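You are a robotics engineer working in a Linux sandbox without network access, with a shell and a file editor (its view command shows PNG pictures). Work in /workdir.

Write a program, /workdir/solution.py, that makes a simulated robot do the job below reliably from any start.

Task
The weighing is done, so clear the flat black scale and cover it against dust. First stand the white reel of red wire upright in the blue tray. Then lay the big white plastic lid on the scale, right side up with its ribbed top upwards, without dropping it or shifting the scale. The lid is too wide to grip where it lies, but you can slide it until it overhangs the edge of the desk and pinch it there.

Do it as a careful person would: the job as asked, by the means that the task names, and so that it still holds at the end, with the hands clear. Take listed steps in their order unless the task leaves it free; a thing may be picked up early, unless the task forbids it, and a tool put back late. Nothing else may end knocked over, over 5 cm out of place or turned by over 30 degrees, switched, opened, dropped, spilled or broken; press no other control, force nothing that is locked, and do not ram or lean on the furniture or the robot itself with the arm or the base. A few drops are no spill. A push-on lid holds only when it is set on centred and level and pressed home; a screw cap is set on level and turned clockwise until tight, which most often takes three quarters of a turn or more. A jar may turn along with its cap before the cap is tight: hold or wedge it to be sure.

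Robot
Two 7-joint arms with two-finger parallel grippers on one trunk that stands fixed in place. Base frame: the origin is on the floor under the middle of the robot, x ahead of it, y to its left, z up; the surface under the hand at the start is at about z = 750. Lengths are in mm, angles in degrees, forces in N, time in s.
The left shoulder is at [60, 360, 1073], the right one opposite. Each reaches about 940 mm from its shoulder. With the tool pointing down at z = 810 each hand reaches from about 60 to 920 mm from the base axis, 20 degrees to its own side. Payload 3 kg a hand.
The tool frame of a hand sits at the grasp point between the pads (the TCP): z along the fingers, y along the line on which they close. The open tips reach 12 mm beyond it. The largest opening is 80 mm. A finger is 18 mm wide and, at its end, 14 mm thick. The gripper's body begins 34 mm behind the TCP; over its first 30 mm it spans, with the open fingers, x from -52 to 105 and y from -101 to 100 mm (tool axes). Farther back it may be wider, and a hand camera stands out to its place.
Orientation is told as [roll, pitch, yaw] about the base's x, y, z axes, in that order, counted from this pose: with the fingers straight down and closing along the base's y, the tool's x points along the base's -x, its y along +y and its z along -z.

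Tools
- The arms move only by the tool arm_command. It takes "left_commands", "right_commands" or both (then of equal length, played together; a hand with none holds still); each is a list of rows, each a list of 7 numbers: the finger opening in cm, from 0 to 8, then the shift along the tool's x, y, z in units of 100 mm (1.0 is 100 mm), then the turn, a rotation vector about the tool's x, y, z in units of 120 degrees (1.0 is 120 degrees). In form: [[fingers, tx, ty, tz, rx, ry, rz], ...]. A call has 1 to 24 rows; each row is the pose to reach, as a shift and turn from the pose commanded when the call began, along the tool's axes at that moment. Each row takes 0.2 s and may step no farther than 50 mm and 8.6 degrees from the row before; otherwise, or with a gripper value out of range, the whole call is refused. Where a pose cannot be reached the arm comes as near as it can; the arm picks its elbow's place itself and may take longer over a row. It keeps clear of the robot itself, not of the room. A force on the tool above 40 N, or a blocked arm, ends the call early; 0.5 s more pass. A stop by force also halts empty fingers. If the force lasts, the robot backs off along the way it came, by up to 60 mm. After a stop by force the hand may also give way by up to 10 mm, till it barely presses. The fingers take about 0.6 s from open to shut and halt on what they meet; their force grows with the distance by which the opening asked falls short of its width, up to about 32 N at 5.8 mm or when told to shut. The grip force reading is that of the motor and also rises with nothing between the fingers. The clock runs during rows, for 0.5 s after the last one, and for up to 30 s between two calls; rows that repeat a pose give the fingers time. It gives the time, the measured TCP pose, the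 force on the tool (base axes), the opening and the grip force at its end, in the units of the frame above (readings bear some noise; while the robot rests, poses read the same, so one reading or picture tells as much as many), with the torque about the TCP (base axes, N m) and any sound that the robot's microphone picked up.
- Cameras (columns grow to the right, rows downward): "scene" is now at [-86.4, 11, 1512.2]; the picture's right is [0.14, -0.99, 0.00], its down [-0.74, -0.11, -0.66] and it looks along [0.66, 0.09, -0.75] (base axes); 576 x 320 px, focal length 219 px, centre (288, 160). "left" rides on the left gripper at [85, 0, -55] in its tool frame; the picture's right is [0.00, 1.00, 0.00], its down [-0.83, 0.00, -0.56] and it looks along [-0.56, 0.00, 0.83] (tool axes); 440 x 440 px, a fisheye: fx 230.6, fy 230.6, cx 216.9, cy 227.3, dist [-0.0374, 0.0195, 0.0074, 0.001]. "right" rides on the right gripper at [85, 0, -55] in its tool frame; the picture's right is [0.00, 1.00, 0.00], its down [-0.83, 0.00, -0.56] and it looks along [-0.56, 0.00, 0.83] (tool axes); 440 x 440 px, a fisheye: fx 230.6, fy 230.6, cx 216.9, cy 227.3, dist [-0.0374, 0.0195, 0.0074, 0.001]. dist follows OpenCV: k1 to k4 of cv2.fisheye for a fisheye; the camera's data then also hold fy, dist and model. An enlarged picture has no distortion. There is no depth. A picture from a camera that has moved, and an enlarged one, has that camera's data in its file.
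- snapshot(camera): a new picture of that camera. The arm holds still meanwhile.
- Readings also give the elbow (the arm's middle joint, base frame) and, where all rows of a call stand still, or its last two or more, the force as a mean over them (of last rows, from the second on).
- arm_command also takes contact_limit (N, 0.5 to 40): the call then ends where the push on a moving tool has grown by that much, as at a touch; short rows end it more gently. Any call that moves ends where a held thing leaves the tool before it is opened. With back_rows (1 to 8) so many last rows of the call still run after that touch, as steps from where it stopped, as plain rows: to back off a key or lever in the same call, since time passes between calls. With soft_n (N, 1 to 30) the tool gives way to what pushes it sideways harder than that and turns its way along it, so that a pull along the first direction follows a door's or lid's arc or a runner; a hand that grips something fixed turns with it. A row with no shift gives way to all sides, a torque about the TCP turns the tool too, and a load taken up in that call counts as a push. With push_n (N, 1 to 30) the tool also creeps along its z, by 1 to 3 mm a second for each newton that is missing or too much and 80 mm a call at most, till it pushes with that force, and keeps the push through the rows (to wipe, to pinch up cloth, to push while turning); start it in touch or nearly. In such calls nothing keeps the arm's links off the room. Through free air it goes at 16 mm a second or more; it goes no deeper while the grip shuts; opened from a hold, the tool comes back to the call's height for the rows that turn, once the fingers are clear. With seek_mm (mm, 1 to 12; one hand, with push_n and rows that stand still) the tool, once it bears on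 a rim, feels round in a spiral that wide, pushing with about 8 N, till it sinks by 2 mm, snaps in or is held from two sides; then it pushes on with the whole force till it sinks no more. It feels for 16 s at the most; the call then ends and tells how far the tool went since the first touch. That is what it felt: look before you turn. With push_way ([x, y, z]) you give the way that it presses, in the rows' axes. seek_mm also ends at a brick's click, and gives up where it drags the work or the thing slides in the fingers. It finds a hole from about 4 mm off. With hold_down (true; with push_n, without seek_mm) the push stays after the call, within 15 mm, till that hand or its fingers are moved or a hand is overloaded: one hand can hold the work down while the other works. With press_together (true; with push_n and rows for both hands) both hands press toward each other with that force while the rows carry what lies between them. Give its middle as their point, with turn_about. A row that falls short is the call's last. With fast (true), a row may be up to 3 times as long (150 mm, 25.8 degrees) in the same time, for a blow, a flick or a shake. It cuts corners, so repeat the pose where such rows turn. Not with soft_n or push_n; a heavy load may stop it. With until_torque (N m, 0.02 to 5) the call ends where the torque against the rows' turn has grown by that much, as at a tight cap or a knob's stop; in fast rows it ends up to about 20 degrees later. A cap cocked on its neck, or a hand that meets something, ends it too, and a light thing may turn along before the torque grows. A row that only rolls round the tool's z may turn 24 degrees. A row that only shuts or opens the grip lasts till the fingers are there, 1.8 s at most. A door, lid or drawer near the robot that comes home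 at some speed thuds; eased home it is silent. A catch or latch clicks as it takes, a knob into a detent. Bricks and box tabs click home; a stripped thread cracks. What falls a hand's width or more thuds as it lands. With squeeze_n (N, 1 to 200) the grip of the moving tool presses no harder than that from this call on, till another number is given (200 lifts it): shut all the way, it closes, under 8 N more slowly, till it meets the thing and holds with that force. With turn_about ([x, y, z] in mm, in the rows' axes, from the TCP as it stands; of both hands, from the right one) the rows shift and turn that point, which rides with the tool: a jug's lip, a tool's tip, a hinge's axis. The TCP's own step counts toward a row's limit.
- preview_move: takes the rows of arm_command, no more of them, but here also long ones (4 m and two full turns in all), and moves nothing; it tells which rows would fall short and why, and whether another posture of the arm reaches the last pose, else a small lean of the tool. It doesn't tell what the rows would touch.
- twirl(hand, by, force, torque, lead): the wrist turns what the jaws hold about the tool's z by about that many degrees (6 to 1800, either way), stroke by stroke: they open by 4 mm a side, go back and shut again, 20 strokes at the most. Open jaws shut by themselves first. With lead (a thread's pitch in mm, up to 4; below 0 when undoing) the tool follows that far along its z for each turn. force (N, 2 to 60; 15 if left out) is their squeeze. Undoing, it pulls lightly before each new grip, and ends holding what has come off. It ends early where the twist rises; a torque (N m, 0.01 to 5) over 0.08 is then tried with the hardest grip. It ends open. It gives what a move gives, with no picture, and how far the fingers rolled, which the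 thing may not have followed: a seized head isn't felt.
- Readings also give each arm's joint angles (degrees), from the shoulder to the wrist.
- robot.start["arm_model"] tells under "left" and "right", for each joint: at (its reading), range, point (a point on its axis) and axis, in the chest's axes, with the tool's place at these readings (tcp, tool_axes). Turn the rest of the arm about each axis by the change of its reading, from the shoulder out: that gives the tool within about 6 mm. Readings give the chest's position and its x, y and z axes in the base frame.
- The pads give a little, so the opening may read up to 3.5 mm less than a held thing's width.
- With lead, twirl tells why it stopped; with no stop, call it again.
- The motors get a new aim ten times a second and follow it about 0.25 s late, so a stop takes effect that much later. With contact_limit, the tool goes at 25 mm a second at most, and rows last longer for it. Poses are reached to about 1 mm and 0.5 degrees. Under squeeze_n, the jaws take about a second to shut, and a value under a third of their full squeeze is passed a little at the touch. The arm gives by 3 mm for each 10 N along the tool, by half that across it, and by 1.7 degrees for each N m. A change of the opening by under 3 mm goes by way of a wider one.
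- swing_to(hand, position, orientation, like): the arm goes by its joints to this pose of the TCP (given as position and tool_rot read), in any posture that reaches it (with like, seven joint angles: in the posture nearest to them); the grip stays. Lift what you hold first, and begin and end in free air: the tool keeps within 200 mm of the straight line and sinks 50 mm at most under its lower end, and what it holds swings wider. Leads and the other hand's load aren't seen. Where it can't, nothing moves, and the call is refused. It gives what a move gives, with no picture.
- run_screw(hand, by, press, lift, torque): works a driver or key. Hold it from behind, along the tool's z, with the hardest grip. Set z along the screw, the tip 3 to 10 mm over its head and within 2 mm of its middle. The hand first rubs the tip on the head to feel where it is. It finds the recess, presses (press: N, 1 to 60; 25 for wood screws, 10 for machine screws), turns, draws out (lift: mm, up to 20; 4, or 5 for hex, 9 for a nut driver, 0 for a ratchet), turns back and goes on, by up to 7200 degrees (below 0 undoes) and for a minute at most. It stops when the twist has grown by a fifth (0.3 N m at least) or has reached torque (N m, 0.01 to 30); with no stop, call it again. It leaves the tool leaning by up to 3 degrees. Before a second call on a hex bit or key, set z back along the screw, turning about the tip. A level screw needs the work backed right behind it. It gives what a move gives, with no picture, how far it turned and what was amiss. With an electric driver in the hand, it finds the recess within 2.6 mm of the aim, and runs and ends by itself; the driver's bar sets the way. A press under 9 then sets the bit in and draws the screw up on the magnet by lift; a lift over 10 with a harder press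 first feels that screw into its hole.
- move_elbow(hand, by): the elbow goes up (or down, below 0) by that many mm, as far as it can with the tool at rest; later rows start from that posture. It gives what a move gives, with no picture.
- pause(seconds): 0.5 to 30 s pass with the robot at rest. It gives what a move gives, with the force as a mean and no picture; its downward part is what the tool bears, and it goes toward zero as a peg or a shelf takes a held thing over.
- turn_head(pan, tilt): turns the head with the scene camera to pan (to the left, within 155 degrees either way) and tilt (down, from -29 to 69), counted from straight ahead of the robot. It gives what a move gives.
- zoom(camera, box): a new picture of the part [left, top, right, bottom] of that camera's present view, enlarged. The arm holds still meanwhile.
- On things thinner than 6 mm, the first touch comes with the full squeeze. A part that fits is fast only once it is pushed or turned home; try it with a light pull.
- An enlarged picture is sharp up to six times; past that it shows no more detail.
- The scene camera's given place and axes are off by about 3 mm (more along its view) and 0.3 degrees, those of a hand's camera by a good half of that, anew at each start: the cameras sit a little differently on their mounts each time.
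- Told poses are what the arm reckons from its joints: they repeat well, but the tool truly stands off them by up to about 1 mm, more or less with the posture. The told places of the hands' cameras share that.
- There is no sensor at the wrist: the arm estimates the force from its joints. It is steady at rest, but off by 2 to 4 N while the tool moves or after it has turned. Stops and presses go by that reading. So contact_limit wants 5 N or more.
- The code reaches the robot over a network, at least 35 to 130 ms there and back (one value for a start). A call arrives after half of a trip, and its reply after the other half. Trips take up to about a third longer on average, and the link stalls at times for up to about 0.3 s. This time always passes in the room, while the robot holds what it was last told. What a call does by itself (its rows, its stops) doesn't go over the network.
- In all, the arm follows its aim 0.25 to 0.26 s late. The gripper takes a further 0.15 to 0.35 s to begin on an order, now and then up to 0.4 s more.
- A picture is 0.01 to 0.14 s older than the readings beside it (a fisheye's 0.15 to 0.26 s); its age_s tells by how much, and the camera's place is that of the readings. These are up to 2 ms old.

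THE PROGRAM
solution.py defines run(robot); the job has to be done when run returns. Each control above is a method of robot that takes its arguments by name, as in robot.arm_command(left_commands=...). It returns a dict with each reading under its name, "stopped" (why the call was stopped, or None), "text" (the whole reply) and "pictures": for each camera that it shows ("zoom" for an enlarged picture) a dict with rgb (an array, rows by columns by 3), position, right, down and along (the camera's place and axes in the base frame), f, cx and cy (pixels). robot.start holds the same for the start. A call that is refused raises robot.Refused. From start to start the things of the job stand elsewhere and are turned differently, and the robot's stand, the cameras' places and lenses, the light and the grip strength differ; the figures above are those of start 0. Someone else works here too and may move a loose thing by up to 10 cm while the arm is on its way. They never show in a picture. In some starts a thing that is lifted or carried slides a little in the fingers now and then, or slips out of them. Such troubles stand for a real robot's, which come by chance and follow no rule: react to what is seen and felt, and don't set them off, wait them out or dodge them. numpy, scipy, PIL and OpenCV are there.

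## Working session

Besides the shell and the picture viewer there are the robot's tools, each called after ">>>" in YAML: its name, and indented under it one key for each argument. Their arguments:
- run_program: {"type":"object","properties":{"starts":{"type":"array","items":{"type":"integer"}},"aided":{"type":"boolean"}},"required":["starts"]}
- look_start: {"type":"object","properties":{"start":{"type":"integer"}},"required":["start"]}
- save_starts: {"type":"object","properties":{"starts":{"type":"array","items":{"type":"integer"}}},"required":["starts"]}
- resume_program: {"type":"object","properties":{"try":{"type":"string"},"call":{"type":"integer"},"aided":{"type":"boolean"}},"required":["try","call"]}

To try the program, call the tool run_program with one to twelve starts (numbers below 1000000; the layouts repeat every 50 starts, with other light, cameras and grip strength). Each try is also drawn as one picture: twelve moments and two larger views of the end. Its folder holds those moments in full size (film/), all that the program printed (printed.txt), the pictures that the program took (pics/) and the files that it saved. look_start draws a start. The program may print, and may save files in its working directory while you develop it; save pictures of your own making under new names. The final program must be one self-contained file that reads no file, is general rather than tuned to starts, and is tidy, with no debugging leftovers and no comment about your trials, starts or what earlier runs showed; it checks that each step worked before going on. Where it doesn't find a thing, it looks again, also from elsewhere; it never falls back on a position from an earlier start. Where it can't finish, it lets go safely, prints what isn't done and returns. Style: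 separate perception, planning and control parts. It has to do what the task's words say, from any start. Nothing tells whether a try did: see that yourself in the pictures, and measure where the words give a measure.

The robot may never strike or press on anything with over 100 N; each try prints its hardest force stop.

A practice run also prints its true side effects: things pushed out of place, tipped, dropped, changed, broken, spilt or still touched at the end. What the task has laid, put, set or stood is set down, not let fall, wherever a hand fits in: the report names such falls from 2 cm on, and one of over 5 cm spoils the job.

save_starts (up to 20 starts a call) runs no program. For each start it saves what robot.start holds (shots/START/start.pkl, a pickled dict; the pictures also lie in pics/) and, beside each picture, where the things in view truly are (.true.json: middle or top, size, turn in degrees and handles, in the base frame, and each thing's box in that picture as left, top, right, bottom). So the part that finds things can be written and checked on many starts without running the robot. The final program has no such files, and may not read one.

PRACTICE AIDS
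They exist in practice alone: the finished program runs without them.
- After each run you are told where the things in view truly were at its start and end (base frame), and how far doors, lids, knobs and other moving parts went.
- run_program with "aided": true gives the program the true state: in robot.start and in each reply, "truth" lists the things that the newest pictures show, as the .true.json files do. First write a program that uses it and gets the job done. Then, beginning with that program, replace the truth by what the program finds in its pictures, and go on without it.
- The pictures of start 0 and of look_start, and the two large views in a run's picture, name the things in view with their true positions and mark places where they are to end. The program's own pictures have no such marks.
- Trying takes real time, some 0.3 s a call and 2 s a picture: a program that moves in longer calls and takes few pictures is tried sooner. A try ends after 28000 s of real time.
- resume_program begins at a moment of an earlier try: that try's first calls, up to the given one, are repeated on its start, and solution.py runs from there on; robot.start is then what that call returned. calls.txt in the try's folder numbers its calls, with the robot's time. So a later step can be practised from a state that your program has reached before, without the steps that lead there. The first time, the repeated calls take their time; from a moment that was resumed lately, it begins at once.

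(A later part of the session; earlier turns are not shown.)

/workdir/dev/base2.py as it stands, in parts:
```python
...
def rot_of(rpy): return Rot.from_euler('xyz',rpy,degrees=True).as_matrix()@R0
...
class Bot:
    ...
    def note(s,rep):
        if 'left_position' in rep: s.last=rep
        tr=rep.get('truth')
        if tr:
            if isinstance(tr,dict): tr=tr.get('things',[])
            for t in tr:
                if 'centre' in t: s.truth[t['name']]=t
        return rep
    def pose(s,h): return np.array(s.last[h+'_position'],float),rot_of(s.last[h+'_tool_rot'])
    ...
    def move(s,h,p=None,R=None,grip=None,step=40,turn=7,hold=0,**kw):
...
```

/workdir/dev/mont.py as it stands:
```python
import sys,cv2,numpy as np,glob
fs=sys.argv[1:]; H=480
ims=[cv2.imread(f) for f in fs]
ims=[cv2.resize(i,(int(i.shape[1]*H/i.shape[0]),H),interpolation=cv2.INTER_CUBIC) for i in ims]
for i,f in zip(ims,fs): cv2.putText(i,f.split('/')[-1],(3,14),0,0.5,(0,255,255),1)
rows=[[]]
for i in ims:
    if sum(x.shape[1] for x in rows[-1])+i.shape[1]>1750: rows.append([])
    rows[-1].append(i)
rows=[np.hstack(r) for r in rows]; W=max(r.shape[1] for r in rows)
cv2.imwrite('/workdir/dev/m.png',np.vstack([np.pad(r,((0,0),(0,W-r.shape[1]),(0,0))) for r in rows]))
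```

>>> resume_program:
  try: "runs/005_start0"
  call: 12
  aided: true

```text
start 0: the program ran to its end; ended at 35 s after 301 calls; force stops 0; side effects: none; picture: runs/007_start0/film.png
truly, at the start (base frame, mm): red wire reel middle [560.0, 152.0, 791.0], turned -90.0 degrees; blue board tray top [840.0, -100.0, 752.0], turned -90.0 degrees; box lid middle [575.0, -194.0, 762.0], turned 105.0 degrees; parts scale middle [560.0, 170.0, 759.0], turned 180.0 degrees; parts scale tare button middle [505.0, 256.0, 769.0], slid to -0.0 (shut 0.0, open 2.0); pliers middle [693.0, 418.0, 758.0], turned -84.0 degrees; blue board tray middle [840.0, -100.0, 761.0], turned -90.0 degrees; driver board middle [990.0, -255.0, 760.0], turned 91.0 degrees
truly, at the end (base frame, mm): red wire reel middle [560.0, 152.0, 791.0], turned -90.0 degrees; blue board tray top [840.0, -100.0, 752.0], turned -90.0 degrees; box lid middle [526.0, -193.0, 762.0], turned 105.0 degrees; parts scale middle [560.0, 170.0, 759.0], turned 180.0 degrees; parts scale tare button middle [505.0, 256.0, 769.0], slid to -0.0 (shut 0.0, open 2.0); pliers middle [693.0, 418.0, 758.0], turned -84.0 degrees
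truly, parts that move: parts scale tare button slides from 0 (shut) to 2 (open) mm: -0 at the start, -0 to -0 on the way, -0 at the end
     ok       ok   
  x 360 B 23/ 1n B  9/ 0n    ok       ok       ok   
  x 390 B 23/ 1n B  5/ 0n    ok       ok       ok   
  x 420 B 25/ 1n    ok       ok       ok       ok   
y -100 yaw 20
  x 300 B 29/ 5n B 30/ 5n B 33/ 5n B 35/ 6n B 29/ 6n
  x 320 B 24/ 4n B 11/ 2n    ok       ok       ok   
  x 340 B 22/ 4n B  9/ 1n    ok       ok       ok   
  x 360 B 23/ 4n B  8/ 1n    ok       ok       ok   
  x 390 B 23/ 4n B  4/ 1n    ok       ok       ok   
  x 420 B 22/ 3n    ok       ok       ok       ok   
y -200 yaw -40
  x 300 B 33/ 8n B 16/ 4n    ok       ok       ok   
  x 320 B 32/ 8n B 11/ 3n    ok       ok       ok   
  x 340 B 31/ 7n B  7/ 2n    ok       ok       ok   
  x 360 B 30/ 7n    ok       ok       ok       ok   
  x 390 B 23/ 5n    ok       ok       ok       ok   
  x 420    ok       ok       ok       ok       ok   
y -200 yaw -20
  x 300 B 40/ 5n B 40/ 5n B 46/ 5n B 49/ 7n B 40/ 6n
  x 320 B 33/ 4n B 16/ 2n    ok       ok       ok   
  x 340 B 31/ 4n B 13/ 2n    ok       ok       ok   
  x 360 B 30/ 4n B  9/ 1n    ok       ok       ok   
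  x 390 B 31/ 4n B  4/ 0n    ok       ok       ok   
  x 420 B 28/ 3n    ok       ok       ok       ok   
y -200 yaw 0
  x 300 B 42/ 1n B 40/ 0n B 42/ 1n B 47/ 3n B 42/ 4n
  x 320 B 32/ 1n B 16/ 0n    ok       ok       ok   
  x 340 B 31/ 1n B 13/ 0n    ok       ok       ok   
  x 360 B 32/ 1n B 11/ 0n    ok       ok       ok   
  x 390 B 31/ 1n B  7/ 0n    ok       ok       ok   
  x 420 B 32/ 1n    ok       ok       ok       ok   
y 220 yaw 0
  x 300 B 75/ 1n B 71/ 0n B 75/ 1n B 84/ 2n B 77/ 3n
  x 320 B 62/ 1n B 32/ 0n B  3/ 0n    ok       ok   
  x 340 B 62/ 1n B 27/ 0n    ok       ok       ok   
  x 360 B 61/ 1n B 22/ 0n    ok       ok       ok   
  x 390 B 58/ 1n B 13/ 0n    ok       ok       ok   
  x 420 B 52/ 1n    ok       ok       ok       ok   
y 220 yaw 20
  x 300 B 73/ 5n B 74/ 5n B 83/ 5n B 88/ 6n B 73/ 6n
  x 320 B 62/ 4n B 29/ 2n    ok       ok       ok   
  x 340 B 60/ 4n B 23/ 1n    ok       ok       ok   
  x 360 B 59/ 4n B 17/ 1n    ok       ok       ok   
  x 390 B 57/ 4n B  6/ 0n    ok       ok       ok   
  x 420 B 48/ 3n    ok       ok       ok       ok   
y 220 yaw 40
  x 300 B 61/ 8n B 25/ 3n    ok       ok       ok   
  x 320 B 58/ 7n B 17/ 2n    ok       ok       ok   
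  x 340 B 56/ 7n B  9/ 1n    ok       ok       ok   
  x 360 B 53/ 7n    ok       ok       ok       ok   
  x 390 B 37/ 5y    ok       ok       ok       ok   
  x 420    ok       ok       ok       ok       ok
```

```bash
cd /workdir; cat $(ls -d runs/* | tail -1)/printed.txt | cut -c1-250
```

```text
y -100 yaw -40
  x 300 B 24/ 8n B 10/ 3n    ok       ok       ok   
  x 320 B 22/ 7n B  8/ 2n    ok       ok       ok   
  x 340 B 22/ 7n B  4/ 1n    ok       ok       ok   
  x 360 B 21/ 7n    ok       ok       ok       ok   
  x 390 B 17/ 5n    ok       ok       ok       ok   
  x 420    ok       ok       ok       ok       ok   
y -100 yaw -20
  x 300 B 30/ 5n B 30/ 5n B 34/ 6n B 35/ 6n B 30/ 6n
  x 320 B 24/ 4n B 11/ 2n    ok       ok       ok   
  x 340 B 22/ 4n B  9/ 1n    ok       ok       ok   
  x 360 B 23/ 4n B  6/ 1n    ok       ok       ok   
  x 390 B 23/ 4n    ok       ok       ok       ok   
  x 420 B 21/ 3n    ok       ok       ok       ok   
y -100 yaw 0
  x 300 B 30/ 1n B 29/ 0n B 30/ 1n B 34/ 3n B 30/ 4n
  x 320 B 24/ 1n B 13/ 0n    ok       ok       ok   
  x 340 B 24/ 1n B 10/ 0n    ok       ok       ok   
  x 360 B 23/ 1n B  9/ 0n    ok       ok       ok   
  x 390 B 23/ 1n B  5/ 0n    ok       ok       ok   
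  x 420 B 25/ 1n    ok       ok       ok       ok   
y -100 yaw 20
  x 300 B 29/ 5n B 30/ 5n B 33/ 5n B 35/ 6n B 29/ 6n
  x 320 B 24/ 4n B 11/ 2n    ok       ok       ok   
  x 340 B 22/ 4n B  9/ 1n    ok       ok       ok   
  x 360 B 23/ 4n B  8/ 1n    ok       ok       ok   
  x 390 B 23/ 4n B  4/ 1n    ok       ok       ok   
  x 420 B 22/ 3n    ok       ok       ok       ok   
y -200 yaw -40
  x 300 B 33/ 8n B 16/ 4n    ok       ok       ok   
  x 320 B 32/ 8n B 11/ 3n    ok       ok       ok   
  x 340 B 31/ 7n B  7/ 2n    ok       ok       ok   
  x 360 B 30/ 7n    ok       ok       ok       ok   
  x 390 B 23/ 5n    ok       ok       ok       ok   
  x 420    ok       ok       ok       ok       ok   
y -200 yaw -20
  x 300 B 40/ 5n B 40/ 5n B 46/ 5n B 49/ 7n B 40/ 6n
  x 320 B 33/ 4n B 16/ 2n    ok       ok       ok   
  x 340 B 31/ 4n B 13/ 2n    ok       ok       ok   
  x 360 B 30/ 4n B  9/ 1n    ok       ok       ok   
  x 390 B 31/ 4n B  4/ 0n    ok       ok       ok   
  x 420 B 28/ 3n    ok       ok       ok       ok   
y -200 yaw 0
  x 300 B 42/ 1n B 40/ 0n B 42/ 1n B 47/ 3n B 42/ 4n
  x 320 B 32/ 1n B 16/ 0n    ok       ok       ok   
  x 340 B 31/ 1n B 13/ 0n    ok       ok       ok   
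  x 360 B 32/ 1n B 11/ 0n    ok       ok       ok   
  x 390 B 31/ 1n B  7/ 0n    ok       ok       ok   
  x 420 B 32/ 1n    ok       ok       ok       ok   
y 220 yaw 0
  x 300 B 75/ 1n B 71/ 0n B 75/ 1n B 84/ 2n B 77/ 3n
  x 320 B 62/ 1n B 32/ 0n B  3/ 0n    ok       ok   
  x 340 B 62/ 1n B 27/ 0n    ok       ok       ok   
  x 360 B 61/ 1n B 22/ 0n    ok       ok       ok   
  x 390 B 58/ 1n B 13/ 0n    ok       ok       ok   
  x 420 B 52/ 1n    ok       ok       ok       ok   
y 220 yaw 20
  x 300 B 73/ 5n B 74/ 5n B 83/ 5n B 88/ 6n B 73/ 6n
  x 320 B 62/ 4n B 29/ 2n    ok       ok       ok   
  x 340 B 60/ 4n B 23/ 1n    ok       ok       ok   
  x 360 B 59/ 4n B 17/ 1n    ok       ok       ok   
  x 390 B 57/ 4n B  6/ 0n    ok       ok       ok   
  x 420 B 48/ 3n    ok       ok       ok       ok   
y 220 yaw 40
  x 300 B 61/ 8n B 25/ 3n    ok       ok       ok   
  x 320 B 58/ 7n B 17/ 2n    ok       ok       ok   
  x 340 B 56/ 7n B  9/ 1n    ok       ok       ok   
  x 360 B 53/ 7n    ok       ok       ok       ok   
  x 390 B 37/ 5y    ok       ok       ok       ok   
  x 420    ok       ok       ok       ok       ok   
```

```bash
cd /workdir; cat dev/base2.py > solution.py; cat >> solution.py <<'E'
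def lid(b):
    t=b.truth['box lid']; return np.array(t['centre']),t['yaw']
def drag(b,off,d,force,grip,yaw=0,step=8,dyaw=0):
    c,y0=lid(b); D=rot_of([0,0,yaw])
    b.move('right',[c[0]+off[0],c[1]+off[1],795],D,grip=grip,hold=3)
    b.move('right',[c[0]+off[0],c[1]+off[1],770],D,step=5,contact_limit=6)
    p,_=b.pose('right')
    b.move('right',p,D,hold=3,push_n=force)
    p,_=b.pose('right')
    r=b.move('right',p+[d[0],d[1],0],rot_of([0,0,yaw+dyaw]),step=step,turn=2,hold=1,push_n=force)
    p2,_=b.pose('right')
    b.move('right',p2+[0,0,15])
    c2,y2=lid(b)
    print('F',force,'grip',grip,'yaw',yaw,'step',step,'off',off,'z',p[2],p2[2],'hand',(p2-p)[:2].round(1),dyaw,'lid',(c2-c)[:2],y2-y0,r['right_mean force'] if 'right_mean force' in r else r['right_wrist_force'],r['stopped'])
def run(robot):
    b=Bot(robot)
    b.note(robot.turn_head(pan=0,tilt=58))
    b.move('left',[450,520,1100])
    c,_=lid(b); b.move('right',[c[0],c[1],820],rot_of([0,0,0]))
    drag(b,(0,0),(-40,0),6,0)
    drag(b,(0,0),(40,0),12,0)
    drag(b,(0,0),(-40,0),12,60)
    drag(b,(0,0),(40,0),20,60)
    drag(b,(0,0),(-40,0),20,0)
    drag(b,(0,0),(40,0),12,80,step=3)
    drag(b,(0,0),(0,-40),12,80)
    drag(b,(0,0),(0,40),12,0)
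    drag(b,(0,0),(-20,0),12,80,dyaw=-15)
    drag(b,(-90,0),(0,30),12,0)
    drag(b,(0,120),(-30,0),12,0)
    drag(b,(0,-120),(-30,0),12,0)
E
```

```text
(no output)
```

>>> run_program:
  starts: [0]
  aided: true

```text
start 0: the program ran to its end; ended at 87 s after 63 calls; force stops 12, the hardest at 40 N; side effects: none; picture: runs/008_start0/film.png
truly, at the start (base frame, mm): red wire reel middle [560.0, 152.0, 791.0], turned -90.0 degrees; blue board tray top [840.0, -100.0, 752.0], turned -90.0 degrees; box lid middle [575.0, -194.0, 762.0], turned 105.0 degrees; parts scale middle [560.0, 170.0, 759.0], turned 180.0 degrees; parts scale tare button middle [505.0, 256.0, 769.0], slid to -0.0 (shut 0.0, open 2.0); pliers middle [693.0, 418.0, 758.0], turned -84.0 degrees; blue board tray middle [840.0, -100.0, 761.0], turned -90.0 degrees; driver board middle [990.0, -255.0, 760.0], turned 91.0 degrees
truly, at the end (base frame, mm): red wire reel middle [560.0, 152.0, 791.0], turned -90.0 degrees; blue board tray top [840.0, -100.0, 752.0], turned -90.0 degrees; box lid middle [458.0, -197.0, 762.0], turned 103.0 degrees; parts scale middle [560.0, 170.0, 759.0], turned 180.0 degrees; pliers middle [693.0, 418.0, 758.0], turned -84.0 degrees; parts scale tare button middle [505.0, 256.0, 769.0], slid to -0.0 (shut 0.0, open 2.0)
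truly, parts that move: parts scale tare button slides from 0 (shut) to 2 (open) mm: -0 at the start, -0 to -0 on the way, -0 at the end
F 6 grip 0 yaw 0 step 8 off (0, 0) z 782.0 781.7 hand [-38.6  -0.3] 0 lid [-37.   0.] 0.0 [2.0, 0.9, 5.8] None
F 12 grip 0 yaw 0 step 8 off (0, 0) z 781.7 781.7 hand [39.6  0.7] 0 lid [40.  0.] 0.0 [-1.5, -0.5, 2.7] stopped in row 6 (right hand): the force on the tool passed its limit at 40 N (the readings are from after the stop); the commanded pose is now the measured one
F 12 grip 60 yaw 0 step 8 off (0, 0) z 781.7 781.8 hand [-37.5  -0.1] 0 lid [-36.   0.] 0.0 [4.0, 0.9, 11.2] None
F 20 grip 60 yaw 0 step 8 off (0, 0) z 781.7 781.7 hand [ 0.1 -0.1] 0 lid [1. 1.] 0.0 [-0.6, -1.0, 2.1] stopped in row 2 (right hand): the force on the tool passed its limit at 40 N (the readings are from after the stop); the commanded pose is now the measured one
F 20 grip 0 yaw 0 step 8 off (0, 0) z 781.8 781.8 hand [-35.7   1. ] 0 lid [-39.   0.] 0.0 [6.8, -0.6, 19.7] None
F 12 grip 80 yaw 0 step 3 off (0, 0) z 781.8 781.8 hand [0.2 0. ] 0 lid [1. 0.] 0.0 [1.1, -0.5, 0.6] stopped in row 2 (right hand): the force on the tool passed its limit at 40 N (the readings are from after the stop); the commanded pose is now the measured one
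F 12 grip 80 yaw 0 step 8 off (0, 0) z 781.7 781.5 hand [  0.8 -38.2] 0 lid [  1. -35.] 0.0 [-1.1, 3.7, 13.5] None
F 12 grip 0 yaw 0 step 8 off (0, 0) z 781.7 781.8 hand [-0.5  1.7] 0 lid [1. 1.] 0.0 [-0.5, 0.4, -1.9] stopped in row 2 (right hand): the force on the tool passed its limit at 40 N (the readings are from after the stop); the commanded pose is now the measured one
F 12 grip 80 yaw 0 step 8 off (0, 0) z 781.8 781.8 hand [-18.1   0.5] -15 lid [-11.   1.] -1.0 [2.0, -1.3, 14.1] None
F 12 grip 0 yaw 0 step 8 off (-90, 0) z 781.8 781.6 hand [ 0.4 29.7] 0 lid [ 1. 29.] 0.0 [-0.7, -3.4, 11.8] None
F 12 grip 0 yaw 0 step 8 off (0, 120) z 782.0 781.8 hand [-28.5   0.7] 0 lid [-24.   1.] 2.0 [6.8, -0.6, 10.8] None
F 12 grip 0 yaw 0 step 8 off (0, -120) z 781.6 781.8 hand [-27.   -0.1] 0 lid [-15.  -1.] -3.0 [5.5, -1.7, 11.3] None
```

```bash
cd /workdir; cat > dev/base2.py <<'E'
import numpy as np, cv2, time, pickle, re
from scipy.spatial.transform import Rotation as Rot, Slerp
R0=np.diag([-1.,1,-1])
def rot_of(rpy): return Rot.from_euler('xyz',rpy,degrees=True).as_matrix()@R0
def rpy_of(R): return [float(v) for v in Rot.from_matrix(R@R0).as_euler('xyz',degrees=True)]
def pinchR(yaw,pitch,cam=1):
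    z=np.array([np.cos(np.radians(yaw))*np.cos(np.radians(pitch)),np.sin(np.radians(yaw))*np.cos(np.radians(pitch)),-np.sin(np.radians(pitch))])
    x=cam*np.array([-np.sin(np.radians(yaw)),np.cos(np.radians(yaw)),0])
    return np.stack([x,np.cross(z,x),z],1)
def r2(a): a=np.radians(a); return np.array([[np.cos(a),-np.sin(a)],[np.sin(a),np.cos(a)]])
class Bot:
    def __init__(s,robot):
        s.r=robot; s.last=robot.start; s.grip={h:robot.start[h+'_width'] for h in('left','right')}
        s.truth={}
        s.note(robot.start)
        s.cmd={h:s.pose(h) for h in('left','right')}
    def note(s,rep):
        if 'left_position' in rep: s.last=rep
        tr=rep.get('truth')
        if tr:
            for t in tr:
                if 'centre' in t: s.truth[t['name']]=t
        return rep
    def pose(s,h): return np.array(s.last[h+'_position'],float),rot_of(s.last[h+'_tool_rot'])
    def show(s,h,tag=''):
        L=s.last; print(tag,h,'t',L['time'],L[h+'_position'],L[h+'_tool_rot'],'F',L.get(h+'_mean force',L[h+'_wrist_force']),'T',L[h+'_torque'],'w',L[h+'_width'],L[h+'_gripper_force'],'q',[int(v) for v in L[h+'_joint angles']],'stop',L['stopped'],*[l for l in L['text'].split('\n') if 'reach' in l or 'sound' in l or 'heard' in l])
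    def play(s,paths,**kw):
        n=len(next(iter(paths.values())))
        for k in range(0,n,24):
            a={}
            for h,poses in paths.items():
                pb,Rb=s.cmd[h]
                a[h+'_commands']=[[float(v) for v in [s.grip[h]/10,*(Rb.T@(q-pb)/100),*(np.degrees(Rot.from_matrix(Rb.T@Q).as_rotvec())/120)]] for q,Q in poses[k:k+24]]
            rep=s.note(s.r.arm_command(**a,**kw))
            bad=rep['stopped'] or 'out of reach' in rep['text']
            for h,poses in paths.items(): s.cmd[h]=s.pose(h) if bad else poses[k:k+24][-1]
            if bad: break
        return rep
    def moves(s,goals,step=40,turn=7,hold=0,**kw):
        n=1; seg={}
        for h,(p,R) in goals.items():
            p0,Ra=s.cmd[h]
            p=p0 if p is None else np.array(p,float); R=Ra if R is None else R
            rv=Rot.from_matrix(Ra.T@R).as_rotvec(); seg[h]=(p0,p,Ra,rv)
            n=max(n,int(np.ceil(max(np.linalg.norm(p-p0)/step,np.degrees(np.linalg.norm(rv))/turn))))
        ts=[i/n for i in range(1,n+1)]+[1]*hold
        return s.play({h:[(p0+(p-p0)*t,Ra@Rot.from_rotvec(rv*t).as_matrix()) for t in ts] for h,(p0,p,Ra,rv) in seg.items()},**kw)
    def move(s,h,p=None,R=None,grip=None,**kw):
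        if grip is not None: s.grip[h]=grip
        return s.moves({h:(p,R)},**kw)
    def shift(s,h,d,**kw): return s.move(h,s.cmd[h][0]+np.array(d,float),**kw)
    def swing(s,h,p,R,like):
        r=s.note(s.r.swing_to(hand=h,position=[float(v) for v in p],orientation=rpy_of(R),like=like)); s.cmd[h]=s.pose(h); return r
    def lid(s,tag=''):
        t=s.truth['box lid']; print('   LID',tag,t['centre'],t['yaw'],'tilt',t['tilt'],t['foot_top_z']); return np.array(t['centre']),t['yaw']
E
cat dev/base2.py > solution.py; cat >> solution.py <<'E'
def slide(b,c1,a1,depth=2.5):
    c,yaw=b.lid(); a=(yaw+45)%90-45; c=c[:2]; D=rot_of([0,0,0])
    half=135
    offs={'left':np.array([10,half]),'right':np.array([10,-half])}
    b.grip={'left':0,'right':0}
    b.moves({h:([*(c+r2(a)@o),900],D) for h,o in offs.items()}); b.show('left'); b.show('right')
    b.moves({h:([*(c+r2(a)@o),790],D) for h,o in offs.items()}); b.show('left'); b.show('right')
    z={}
    for h in offs:
        b.shift(h,[0,0,-16],step=2,contact_limit=5); b.show(h); z[h]=b.pose(h)[0][2]
    b.moves({h:([*(c+r2(a)@o),z[h]-depth],D) for h,o in offs.items()},hold=2); b.show('left'); b.show('right')
    n=int(max(np.linalg.norm(c1-c)/7,abs(a1-a)/2,2))
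    ts=[i/n for i in range(1,n+1)]+[1,1]
    b.play({h:[(np.r_[c+(c1-c)*t+r2(a+(a1-a)*t)@o,z[h]-depth],rot_of([0,0,(a1-a)*t])) for t in ts] for h,o in offs.items()}); b.show('left'); b.show('right')
    b.moves({h:(b.cmd[h][0]+[0,0,150],None) for h in offs}); b.lid()
def run(robot):
    b=Bot(robot)
    b.note(robot.turn_head(pan=0,tilt=58))
    slide(b,np.array([500,-170]),0)
    b.move('left',[450,520,1100])
    c,yaw=b.lid()
    b.swing('right',[330,c[1],930],pinchR(0,25),[75,43,0,150,-100,88,-75]); b.show('right')
    b.move('right',[322,c[1],850],pinchR(0,12),grip=70); b.show('right')
    b.move('right',[322,c[1],765],pinchR(0,12),grip=70,step=20); b.show('right')
    b.note(robot.snapshot(camera='right'))
    b.note(robot.snapshot(camera='scene')); b.lid()
E
```

```text
(no output)
```

>>> run_program:
  starts: [0]
  aided: true

```text
start 0: the program crashed; ended at 19 s after 10 calls; force stops 0; side effects: none; picture: runs/009_start0/film.png
truly, at the start (base frame, mm): red wire reel middle [560.0, 152.0, 791.0], turned -90.0 degrees; blue board tray top [840.0, -100.0, 752.0], turned -90.0 degrees; box lid middle [575.0, -194.0, 762.0], turned 105.0 degrees; parts scale middle [560.0, 170.0, 759.0], turned 180.0 degrees; parts scale tare button middle [505.0, 256.0, 769.0], slid to -0.0 (shut 0.0, open 2.0); pliers middle [693.0, 418.0, 758.0], turned -84.0 degrees; blue board tray middle [840.0, -100.0, 761.0], turned -90.0 degrees; driver board middle [990.0, -255.0, 760.0], turned 91.0 degrees
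truly, at the end (base frame, mm): red wire reel middle [560.0, 152.0, 791.0], turned -90.0 degrees; blue board tray top [840.0, -100.0, 752.0], turned -90.0 degrees; box lid middle [507.0, -174.0, 762.0], turned 92.0 degrees; parts scale middle [560.0, 170.0, 759.0], turned 180.0 degrees; blue board tray middle [840.0, -100.0, 761.0], turned -90.0 degrees; pliers middle [693.0, 418.0, 758.0], turned -84.0 degrees; parts scale tare button middle [505.0, 256.0, 769.0], slid to -0.0 (shut 0.0, open 2.0)
truly, parts that move: parts scale tare button slides from 0 (shut) to 2 (open) mm: -0 at the start, -0 to -0 on the way, -0 at the end; bench supply voltage knob turns from 0 (shut) to 270 (open) degrees: 0 at the start, 0 to 0 on the way, 0 at the end
.17, 0.1, 0.06] w 0.0 25.2 q [28, 41, 13, 103, -14, 36, 49] stop None
 right t 6.2 [619.6, -321.7, 789.9] [0.0, 0.1, 0.0] F [0.4, 1.2, -0.8] T [-0.03, 0.08, -0.05] w 0.0 23.0 q [4, 30, 0, 123, 0, 26, 3] stop None
 left t 8.2 [549.7, -61.9, 781.8] [0.1, 0.2, -0.1] F [-2.2, -0.2, -1.5] T [-0.09, -0.29, 0.01] w 0.0 24.9 q [28, 42, 12, 103, -14, 36, 49] stop stopped in row 7 (left hand): the force on the tool changed by as much as was asked; the commanded pose now lies on the row's line, as far along as the tool got
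 right t 10.2 [620.2, -321.6, 781.9] [0.0, 0.1, 0.0] F [-0.5, 0.1, 0.7] T [-0.08, -0.1, 0.2] w 0.0 23.1 q [4, 31, 0, 123, 0, 25, 3] stop stopped in row 7 (right hand): the force on the tool changed by as much as was asked; the commanded pose now lies on the row's line, as far along as the tool got
 left t 11.3 [549.9, -61.8, 781.8] [-0.1, 0.1, -0.1] F [-0.77, -2.34, 3.4] T [0.19, -0.13, -0.05] w 0.0 24.9 q [28, 42, 12, 103, -14, 36, 49] stop None
 right t 11.3 [620.2, -321.6, 781.9] [0.0, -0.1, 0.0] F [-0.39, -0.13, 5.57] T [-0.07, -0.06, 0.17] w 0.0 23.8 q [4, 31, 0, 123, 0, 25, 3] stop None
 left t 14.5 [510.8, -35.1, 781.8] [-0.2, -0.3, -14.8] F [0.09, -2.38, 7.52] T [0.25, -0.09, -0.14] w 0.0 24.7 q [25, 36, 15, 114, -18, 30, 38] stop None
 right t 14.5 [510.8, -305.4, 781.8] [0.1, -0.3, -15.1] F [4.36, -2.68, 6.53] T [0.03, 0.17, 0.05] w 0.0 23.9 q [10, 20, -2, 144, 4, 14, 18] stop None
   LID  [507.0, -174.0, 762.0] 92.0 tilt 0 [750.0, 773.0]
   LID  [507.0, -174.0, 762.0] 92.0 tilt 0 [750.0, 773.0]
Traceback (most recent call last):
  File "solution.py", line 77, in run
    b.swing('right',[330,c[1],930],pinchR(0,25),[75,43,0,150,-100,88,-75]); b.show('right')
    ~~~~~~~^^^^^^^^^^^^^^^^^^^^^^^^^^^^^^^^^^^^^^^^^^^^^^^^^^^^^^^^^^^^^^^
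  File "solution.py", line 53, in swing
    r=s.note(s.r.swing_to(hand=h,position=[float(v) for v in p],orientation=rpy_of(R),like=like)); s.cmd[h]=s.pose(h); return r
             ~~~~~~~~~~~~^^^^^^^^^^^^^^^^^^^^^^^^^^^^^^^^^^^^^^^^^^^^^^^^^^^^^^^^^^^^^^^^^^^^^^^
Refused: it found no way there; nothing moved
```

```bash
cd /workdir; R=$(ls -d runs/* | tail -1); cat $R/printed.txt | cut -c1-250; tail -3 $R/calls.txt; python3 dev/mont.py $(ls $R/pics/*.png | tail -2)
```

```text
   LID  [575.0, -194.0, 762.0] 105.0 tilt 0 [750.0, 773.0]
 left t 4.3 [549.1, -60.7, 900.1] [0.0, 0.2, -0.1] F [-1.4, -0.2, 2.3] T [0.01, -0.12, 0.02] w 0.0 24.9 q [25, 29, 16, 105, -10, 47, 47] stop None
 right t 4.3 [619.6, -321.8, 900.1] [0.0, 0.1, 0.0] F [0.3, 1.2, 0.2] T [-0.1, -0.02, 0.04] w 0.0 23.1 q [4, 16, 0, 124, 0, 39, 3] stop None
 left t 6.2 [549.0, -61.1, 790.1] [0.1, 0.2, -0.1] F [1.0, 0.8, 0.8] T [-0.17, 0.1, 0.06] w 0.0 25.2 q [28, 41, 13, 103, -14, 36, 49] stop None
 right t 6.2 [619.6, -321.7, 789.9] [0.0, 0.1, 0.0] F [0.4, 1.2, -0.8] T [-0.03, 0.08, -0.05] w 0.0 23.0 q [4, 30, 0, 123, 0, 26, 3] stop None
 left t 8.2 [549.7, -61.9, 781.8] [0.1, 0.2, -0.1] F [-2.2, -0.2, -1.5] T [-0.09, -0.29, 0.01] w 0.0 24.9 q [28, 42, 12, 103, -14, 36, 49] stop stopped in row 7 (left hand): the force on the tool changed by as much as was asked; the commanded pose no
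 right t 10.2 [620.2, -321.6, 781.9] [0.0, 0.1, 0.0] F [-0.5, 0.1, 0.7] T [-0.08, -0.1, 0.2] w 0.0 23.1 q [4, 31, 0, 123, 0, 25, 3] stop stopped in row 7 (right hand): the force on the tool changed by as much as was asked; the commanded pose now lies
 left t 11.3 [549.9, -61.8, 781.8] [-0.1, 0.1, -0.1] F [-0.77, -2.34, 3.4] T [0.19, -0.13, -0.05] w 0.0 24.9 q [28, 42, 12, 103, -14, 36, 49] stop None
 right t 11.3 [620.2, -321.6, 781.9] [0.0, -0.1, 0.0] F [-0.39, -0.13, 5.57] T [-0.07, -0.06, 0.17] w 0.0 23.8 q [4, 31, 0, 123, 0, 25, 3] stop None
 left t 14.5 [510.8, -35.1, 781.8] [-0.2, -0.3, -14.8] F [0.09, -2.38, 7.52] T [0.25, -0.09, -0.14] w 0.0 24.7 q [25, 36, 15, 114, -18, 30, 38] stop None
 right t 14.5 [510.8, -305.4, 781.8] [0.1, -0.3, -15.1] F [4.36, -2.68, 6.53] T [0.03, 0.17, 0.05] w 0.0 23.9 q [10, 20, -2, 144, 4, 14, 18] stop None
   LID  [507.0, -174.0, 762.0] 92.0 tilt 0 [750.0, 773.0]
   LID  [507.0, -174.0, 762.0] 92.0 tilt 0 [750.0, 773.0]
Traceback (most recent call last):
  File "solution.py", line 77, in run
    b.swing('right',[330,c[1],930],pinchR(0,25),[75,43,0,150,-100,88,-75]); b.show('right')
    ~~~~~~~^^^^^^^^^^^^^^^^^^^^^^^^^^^^^^^^^^^^^^^^^^^^^^^^^^^^^^^^^^^^^^^
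  File "solution.py", line 53, in swing
    r=s.note(s.r.swing_to(hand=h,position=[float(v) for v in p],orientation=rpy_of(R),like=like)); s.cmd[h]=s.pose(h); return r
             ~~~~~~~~~~~~^^^^^^^^^^^^^^^^^^^^^^^^^^^^^^^^^^^^^^^^^^^^^^^^^^^^^^^^^^^^^^^^^^^^^^^
Refused: it found no way there; nothing moved
7 14.5 s arm_command
8 15.8 s arm_command
9 19.4 s arm_command
```

View /workdir/dev/m.png

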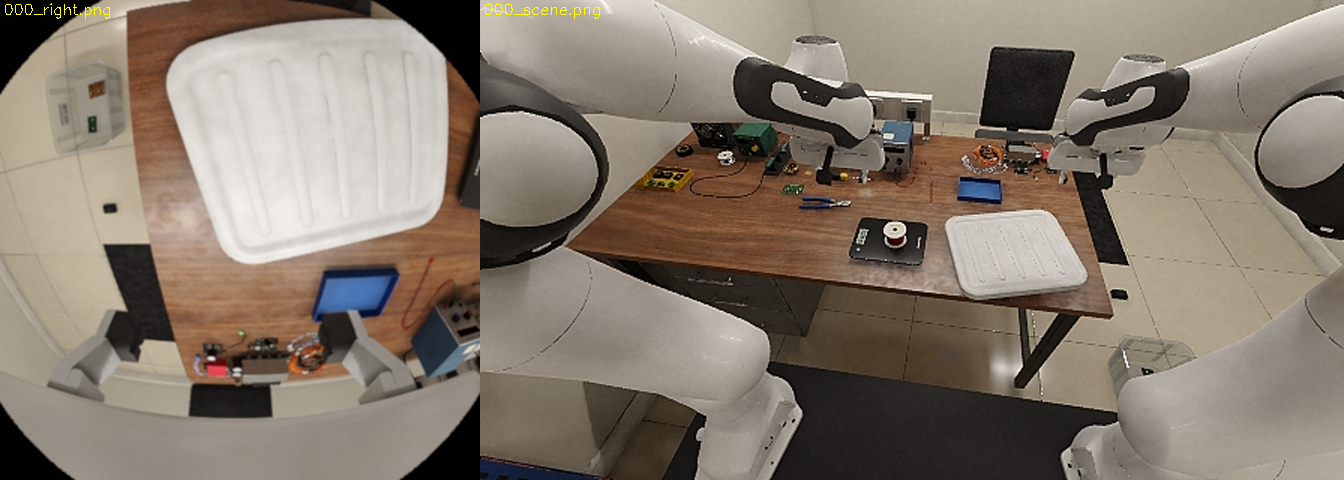

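```bash
cd /workdir; cat dev/base2.py > solution.py; cat >> solution.py <<'E'
def run(robot):
    b=Bot(robot)
    c,yaw=b.lid()
    b.move('right',[450,-50,980],rot_of([0,0,-90]),grip=70); b.show('right')
    b.move('right',[380,-20,930],pinchR(0,30)); b.show('right')
    b.move('right',[325,-60,850],pinchR(0,12)); b.show('right')
    b.move('right',[325,c[1],850],pinchR(0,12)); b.show('right')
    b.move('right',[325,c[1],762],pinchR(0,12),step=20); b.show('right')
    b.note(robot.snapshot(camera='right'))
    b.move('right',[370,c[1],762],pinchR(0,12),step=10,hold=3); b.show('right'); b.lid()
    b.note(robot.snapshot(camera='right'))
    b.move('right',grip=0,hold=5); b.show('right'); b.lid()
    b.note(robot.snapshot(camera='right'))
    for i in range(4):
        b.shift('right',[0,0,20],step=5,hold=3); b.show('right'); b.lid()
    b.note(robot.snapshot(camera='right'))
    b.note(robot.pause(seconds=5)); b.show('right'); b.lid()
    b.move('right',R=pinchR(0,0),turn=3,hold=2); b.show('right'); b.lid()
    b.note(robot.snapshot(camera='right'))
    b.note(robot.snapshot(camera='scene')); b.lid()
E
```

```text
(no output)
```

>>> resume_program:
  try: "runs/009_start0"
  call: 9
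  aided: true

```text
start 0: the program ran to its end; ended at 49 s after 19 calls; force stops 0; side effects: none; picture: runs/010_start0/film.png
truly, at the start (base frame, mm): red wire reel middle [560.0, 152.0, 791.0], turned -90.0 degrees; blue board tray top [840.0, -100.0, 752.0], turned -90.0 degrees; box lid middle [575.0, -194.0, 762.0], turned 105.0 degrees; parts scale middle [560.0, 170.0, 759.0], turned 180.0 degrees; parts scale tare button middle [505.0, 256.0, 769.0], slid to -0.0 (shut 0.0, open 2.0); pliers middle [693.0, 418.0, 758.0], turned -84.0 degrees; blue board tray middle [840.0, -100.0, 761.0], turned -90.0 degrees; driver board middle [990.0, -255.0, 760.0], turned 91.0 degrees
truly, at the end (base frame, mm): red wire reel middle [560.0, 152.0, 791.0], turned -90.0 degrees; blue board tray top [840.0, -100.0, 752.0], turned -90.0 degrees; box lid middle [507.0, -174.0, 762.0], turned 92.0 degrees; parts scale middle [560.0, 170.0, 759.0], turned 180.0 degrees; pliers middle [693.0, 418.0, 758.0], turned -84.0 degrees; parts scale tare button middle [505.0, 256.0, 769.0], slid to -0.0 (shut 0.0, open 2.0)
truly, parts that move: parts scale tare button slides from 0 (shut) to 2 (open) mm: -0 at the start, -0 to -0 on the way, -0 at the end; bench supply voltage knob turns from 0 (shut) to 270 (open) degrees: 0 at the start, 0 to 0 on the way, 0 at the end
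T [-0.69, 0.08, -0.26] w 69.8 0.0 q [-45, -53, 134, 160, 75, -33, 120] stop None right hand out of reach, approached as far as the arm can: row 3 (row 3: joint 6, 7 at its end (1 is at the shoulder); short by 18.0 mm and 2.0 degrees)
 right t 29.5 [350.0, -101.5, 883.9] [68.1, -0.7, -90.7] F [-0.6, 3.0, 0.6] T [-0.6, -0.18, -0.29] w 69.8 0.0 q [-46, -54, 136, 159, 77, -33, 119] stop None right hand out of reach, approached as far as the arm can: row 1 (row 1: joint 6, 7 at its end (1 is at the shoulder); short by 11.0 mm and 1.0 degrees)
 right t 30.3 [350.0, -102.3, 880.8] [68.6, -0.7, -91.2] F [-1.3, 1.4, 0.0] T [-0.52, -0.21, 0.1] w 69.8 0.0 q [-46, -55, 137, 159, 79, -32, 119] stop None right hand out of reach, approached as far as the arm can: row 1 (row 1: joint 6, 7 at its end (1 is at the shoulder); short by 6.0 mm and 1.0 degrees)
   LID  [507.0, -174.0, 762.0] 92.0 tilt 0 [750.0, 773.0]
 right t 32.9 [349.9, -102.0, 880.4] [68.6, -0.9, -91.2] F [-1.28, 1.58, 0.11] T [-0.61, -0.18, -0.02] w 0.0 25.0 q [-46, -55, 137, 159, 79, -32, 118] stop None
   LID  [507.0, -174.0, 762.0] 92.0 tilt 0 [750.0, 773.0]
 right t 34.9 [349.8, -102.4, 900.6] [68.6, -0.9, -91.2] F [-1.45, 3.04, -3.52] T [-0.7, -0.65, -0.28] w 0.0 25.0 q [-38, -57, 130, 160, 80, -26, 117] stop None
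   LID  [507.0, -174.0, 762.0] 92.0 tilt 0 [750.0, 773.0]
 right t 36.9 [350.1, -102.7, 920.0] [68.6, -0.9, -91.2] F [-1.31, 1.93, -2.77] T [-0.71, -0.5, -0.21] w 0.0 25.1 q [-35, -55, 127, 161, 83, -25, 112] stop None
   LID  [507.0, -174.0, 762.0] 92.0 tilt 0 [750.0, 773.0]
 right t 38.8 [350.3, -102.3, 940.6] [68.6, -0.9, -91.2] F [-1.9, 2.65, -2.51] T [-0.81, -0.42, -0.05] w 0.0 25.0 q [-30, -56, 121, 161, 88, -20, 105] stop None
   LID  [507.0, -174.0, 762.0] 92.0 tilt 0 [750.0, 773.0]
 right t 40.8 [350.2, -102.0, 960.1] [68.6, -0.9, -91.2] F [-0.53, 2.53, -3.16] T [-0.77, -0.65, -0.24] w 0.0 25.1 q [-26, -57, 116, 160, 97, -18, 93] stop None
   LID  [507.0, -174.0, 762.0] 92.0 tilt 0 [750.0, 773.0]
 right t 46.4 [350.2, -102.0, 960.1] [68.6, -0.9, -91.2] F [-0.31, 2.55, -2.97] T [-0.76, -0.62, -0.26] w 0.0 24.8 q [-26, -57, 116, 160, 97, -18, 93] stop None
   LID  [507.0, -174.0, 762.0] 92.0 tilt 0 [750.0, 773.0]
 right t 49.0 [350.2, -102.2, 960.3] [89.6, -0.1, -90.1] F [-2.29, 1.99, -1.6] T [-0.51, -0.26, 0.06] w 0.0 24.7 q [-25, -84, 127, 153, 114, -21, 97] stop None
   LID  [507.0, -174.0, 762.0] 92.0 tilt 0 [750.0, 773.0]
   LID  [507.0, -174.0, 762.0] 92.0 tilt 0 [750.0, 773.0]
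```

```bash
cd /workdir; R=$(ls -d runs/* | tail -1); cat $R/printed.txt | cut -c1-250; tail -3 $R/calls.txt; python3 dev/mont.py $(ls $R/pics/*.png | tail -6)
```

```text
   LID  [507.0, -174.0, 762.0] 92.0 tilt 0 [750.0, 773.0]
 right t 24.1 [449.8, -49.6, 980.3] [-0.2, -0.2, -90.2] F [-0.8, 1.4, -0.2] T [-0.51, -0.08, 0.02] w 69.8 0.1 q [-52, -40, 85, 131, 47, 62, 95] stop None
 right t 26.8 [384.1, -21.3, 933.2] [56.8, 0.1, -89.8] F [-1.2, 1.0, -0.8] T [-0.67, -0.28, 0.1] w 69.8 0.2 q [-31, -62, 109, 152, 69, 0, 114] stop None right hand out of reach, approached as far as the arm can: row 9 (row 9: the arm would meet the r
 right t 27.6 [383.4, -21.2, 932.2] [56.7, 0.1, -89.8] F [-0.1, 1.2, -0.6] T [-0.68, -0.21, 0.02] w 69.8 0.0 q [-31, -62, 109, 152, 69, 0, 114] stop None right hand out of reach, approached as far as the arm can: row 1 (row 1: the arm would meet the 
 right t 28.7 [353.0, -97.9, 891.3] [67.6, -0.2, -90.2] F [-0.4, 2.8, -0.8] T [-0.69, 0.08, -0.26] w 69.8 0.0 q [-45, -53, 134, 160, 75, -33, 120] stop None right hand out of reach, approached as far as the arm can: row 3 (row 3: joint 6, 7 at its en
 right t 29.5 [350.0, -101.5, 883.9] [68.1, -0.7, -90.7] F [-0.6, 3.0, 0.6] T [-0.6, -0.18, -0.29] w 69.8 0.0 q [-46, -54, 136, 159, 77, -33, 119] stop None right hand out of reach, approached as far as the arm can: row 1 (row 1: joint 6, 7 at its en
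 right t 30.3 [350.0, -102.3, 880.8] [68.6, -0.7, -91.2] F [-1.3, 1.4, 0.0] T [-0.52, -0.21, 0.1] w 69.8 0.0 q [-46, -55, 137, 159, 79, -32, 119] stop None right hand out of reach, approached as far as the arm can: row 1 (row 1: joint 6, 7 at its end
   LID  [507.0, -174.0, 762.0] 92.0 tilt 0 [750.0, 773.0]
 right t 32.9 [349.9, -102.0, 880.4] [68.6, -0.9, -91.2] F [-1.28, 1.58, 0.11] T [-0.61, -0.18, -0.02] w 0.0 25.0 q [-46, -55, 137, 159, 79, -32, 118] stop None
   LID  [507.0, -174.0, 762.0] 92.0 tilt 0 [750.0, 773.0]
 right t 34.9 [349.8, -102.4, 900.6] [68.6, -0.9, -91.2] F [-1.45, 3.04, -3.52] T [-0.7, -0.65, -0.28] w 0.0 25.0 q [-38, -57, 130, 160, 80, -26, 117] stop None
   LID  [507.0, -174.0, 762.0] 92.0 tilt 0 [750.0, 773.0]
 right t 36.9 [350.1, -102.7, 920.0] [68.6, -0.9, -91.2] F [-1.31, 1.93, -2.77] T [-0.71, -0.5, -0.21] w 0.0 25.1 q [-35, -55, 127, 161, 83, -25, 112] stop None
   LID  [507.0, -174.0, 762.0] 92.0 tilt 0 [750.0, 773.0]
 right t 38.8 [350.3, -102.3, 940.6] [68.6, -0.9, -91.2] F [-1.9, 2.65, -2.51] T [-0.81, -0.42, -0.05] w 0.0 25.0 q [-30, -56, 121, 161, 88, -20, 105] stop None
   LID  [507.0, -174.0, 762.0] 92.0 tilt 0 [750.0, 773.0]
 right t 40.8 [350.2, -102.0, 960.1] [68.6, -0.9, -91.2] F [-0.53, 2.53, -3.16] T [-0.77, -0.65, -0.24] w 0.0 25.1 q [-26, -57, 116, 160, 97, -18, 93] stop None
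   LID  [507.0, -174.0, 762.0] 92.0 tilt 0 [750.0, 773.0]
 right t 46.4 [350.2, -102.0, 960.1] [68.6, -0.9, -91.2] F [-0.31, 2.55, -2.97] T [-0.76, -0.62, -0.26] w 0.0 24.8 q [-26, -57, 116, 160, 97, -18, 93] stop None
   LID  [507.0, -174.0, 762.0] 92.0 tilt 0 [750.0, 773.0]
 right t 49.0 [350.2, -102.2, 960.3] [89.6, -0.1, -90.1] F [-2.29, 1.99, -1.6] T [-0.51, -0.26, 0.06] w 0.0 24.7 q [-25, -84, 127, 153, 114, -21, 97] stop None
   LID  [507.0, -174.0, 762.0] 92.0 tilt 0 [750.0, 773.0]
   LID  [507.0, -174.0, 762.0] 92.0 tilt 0 [750.0, 773.0]
26 49.0 s arm_command
27 49.0 s snapshot
28 49.1 s snapshot
```

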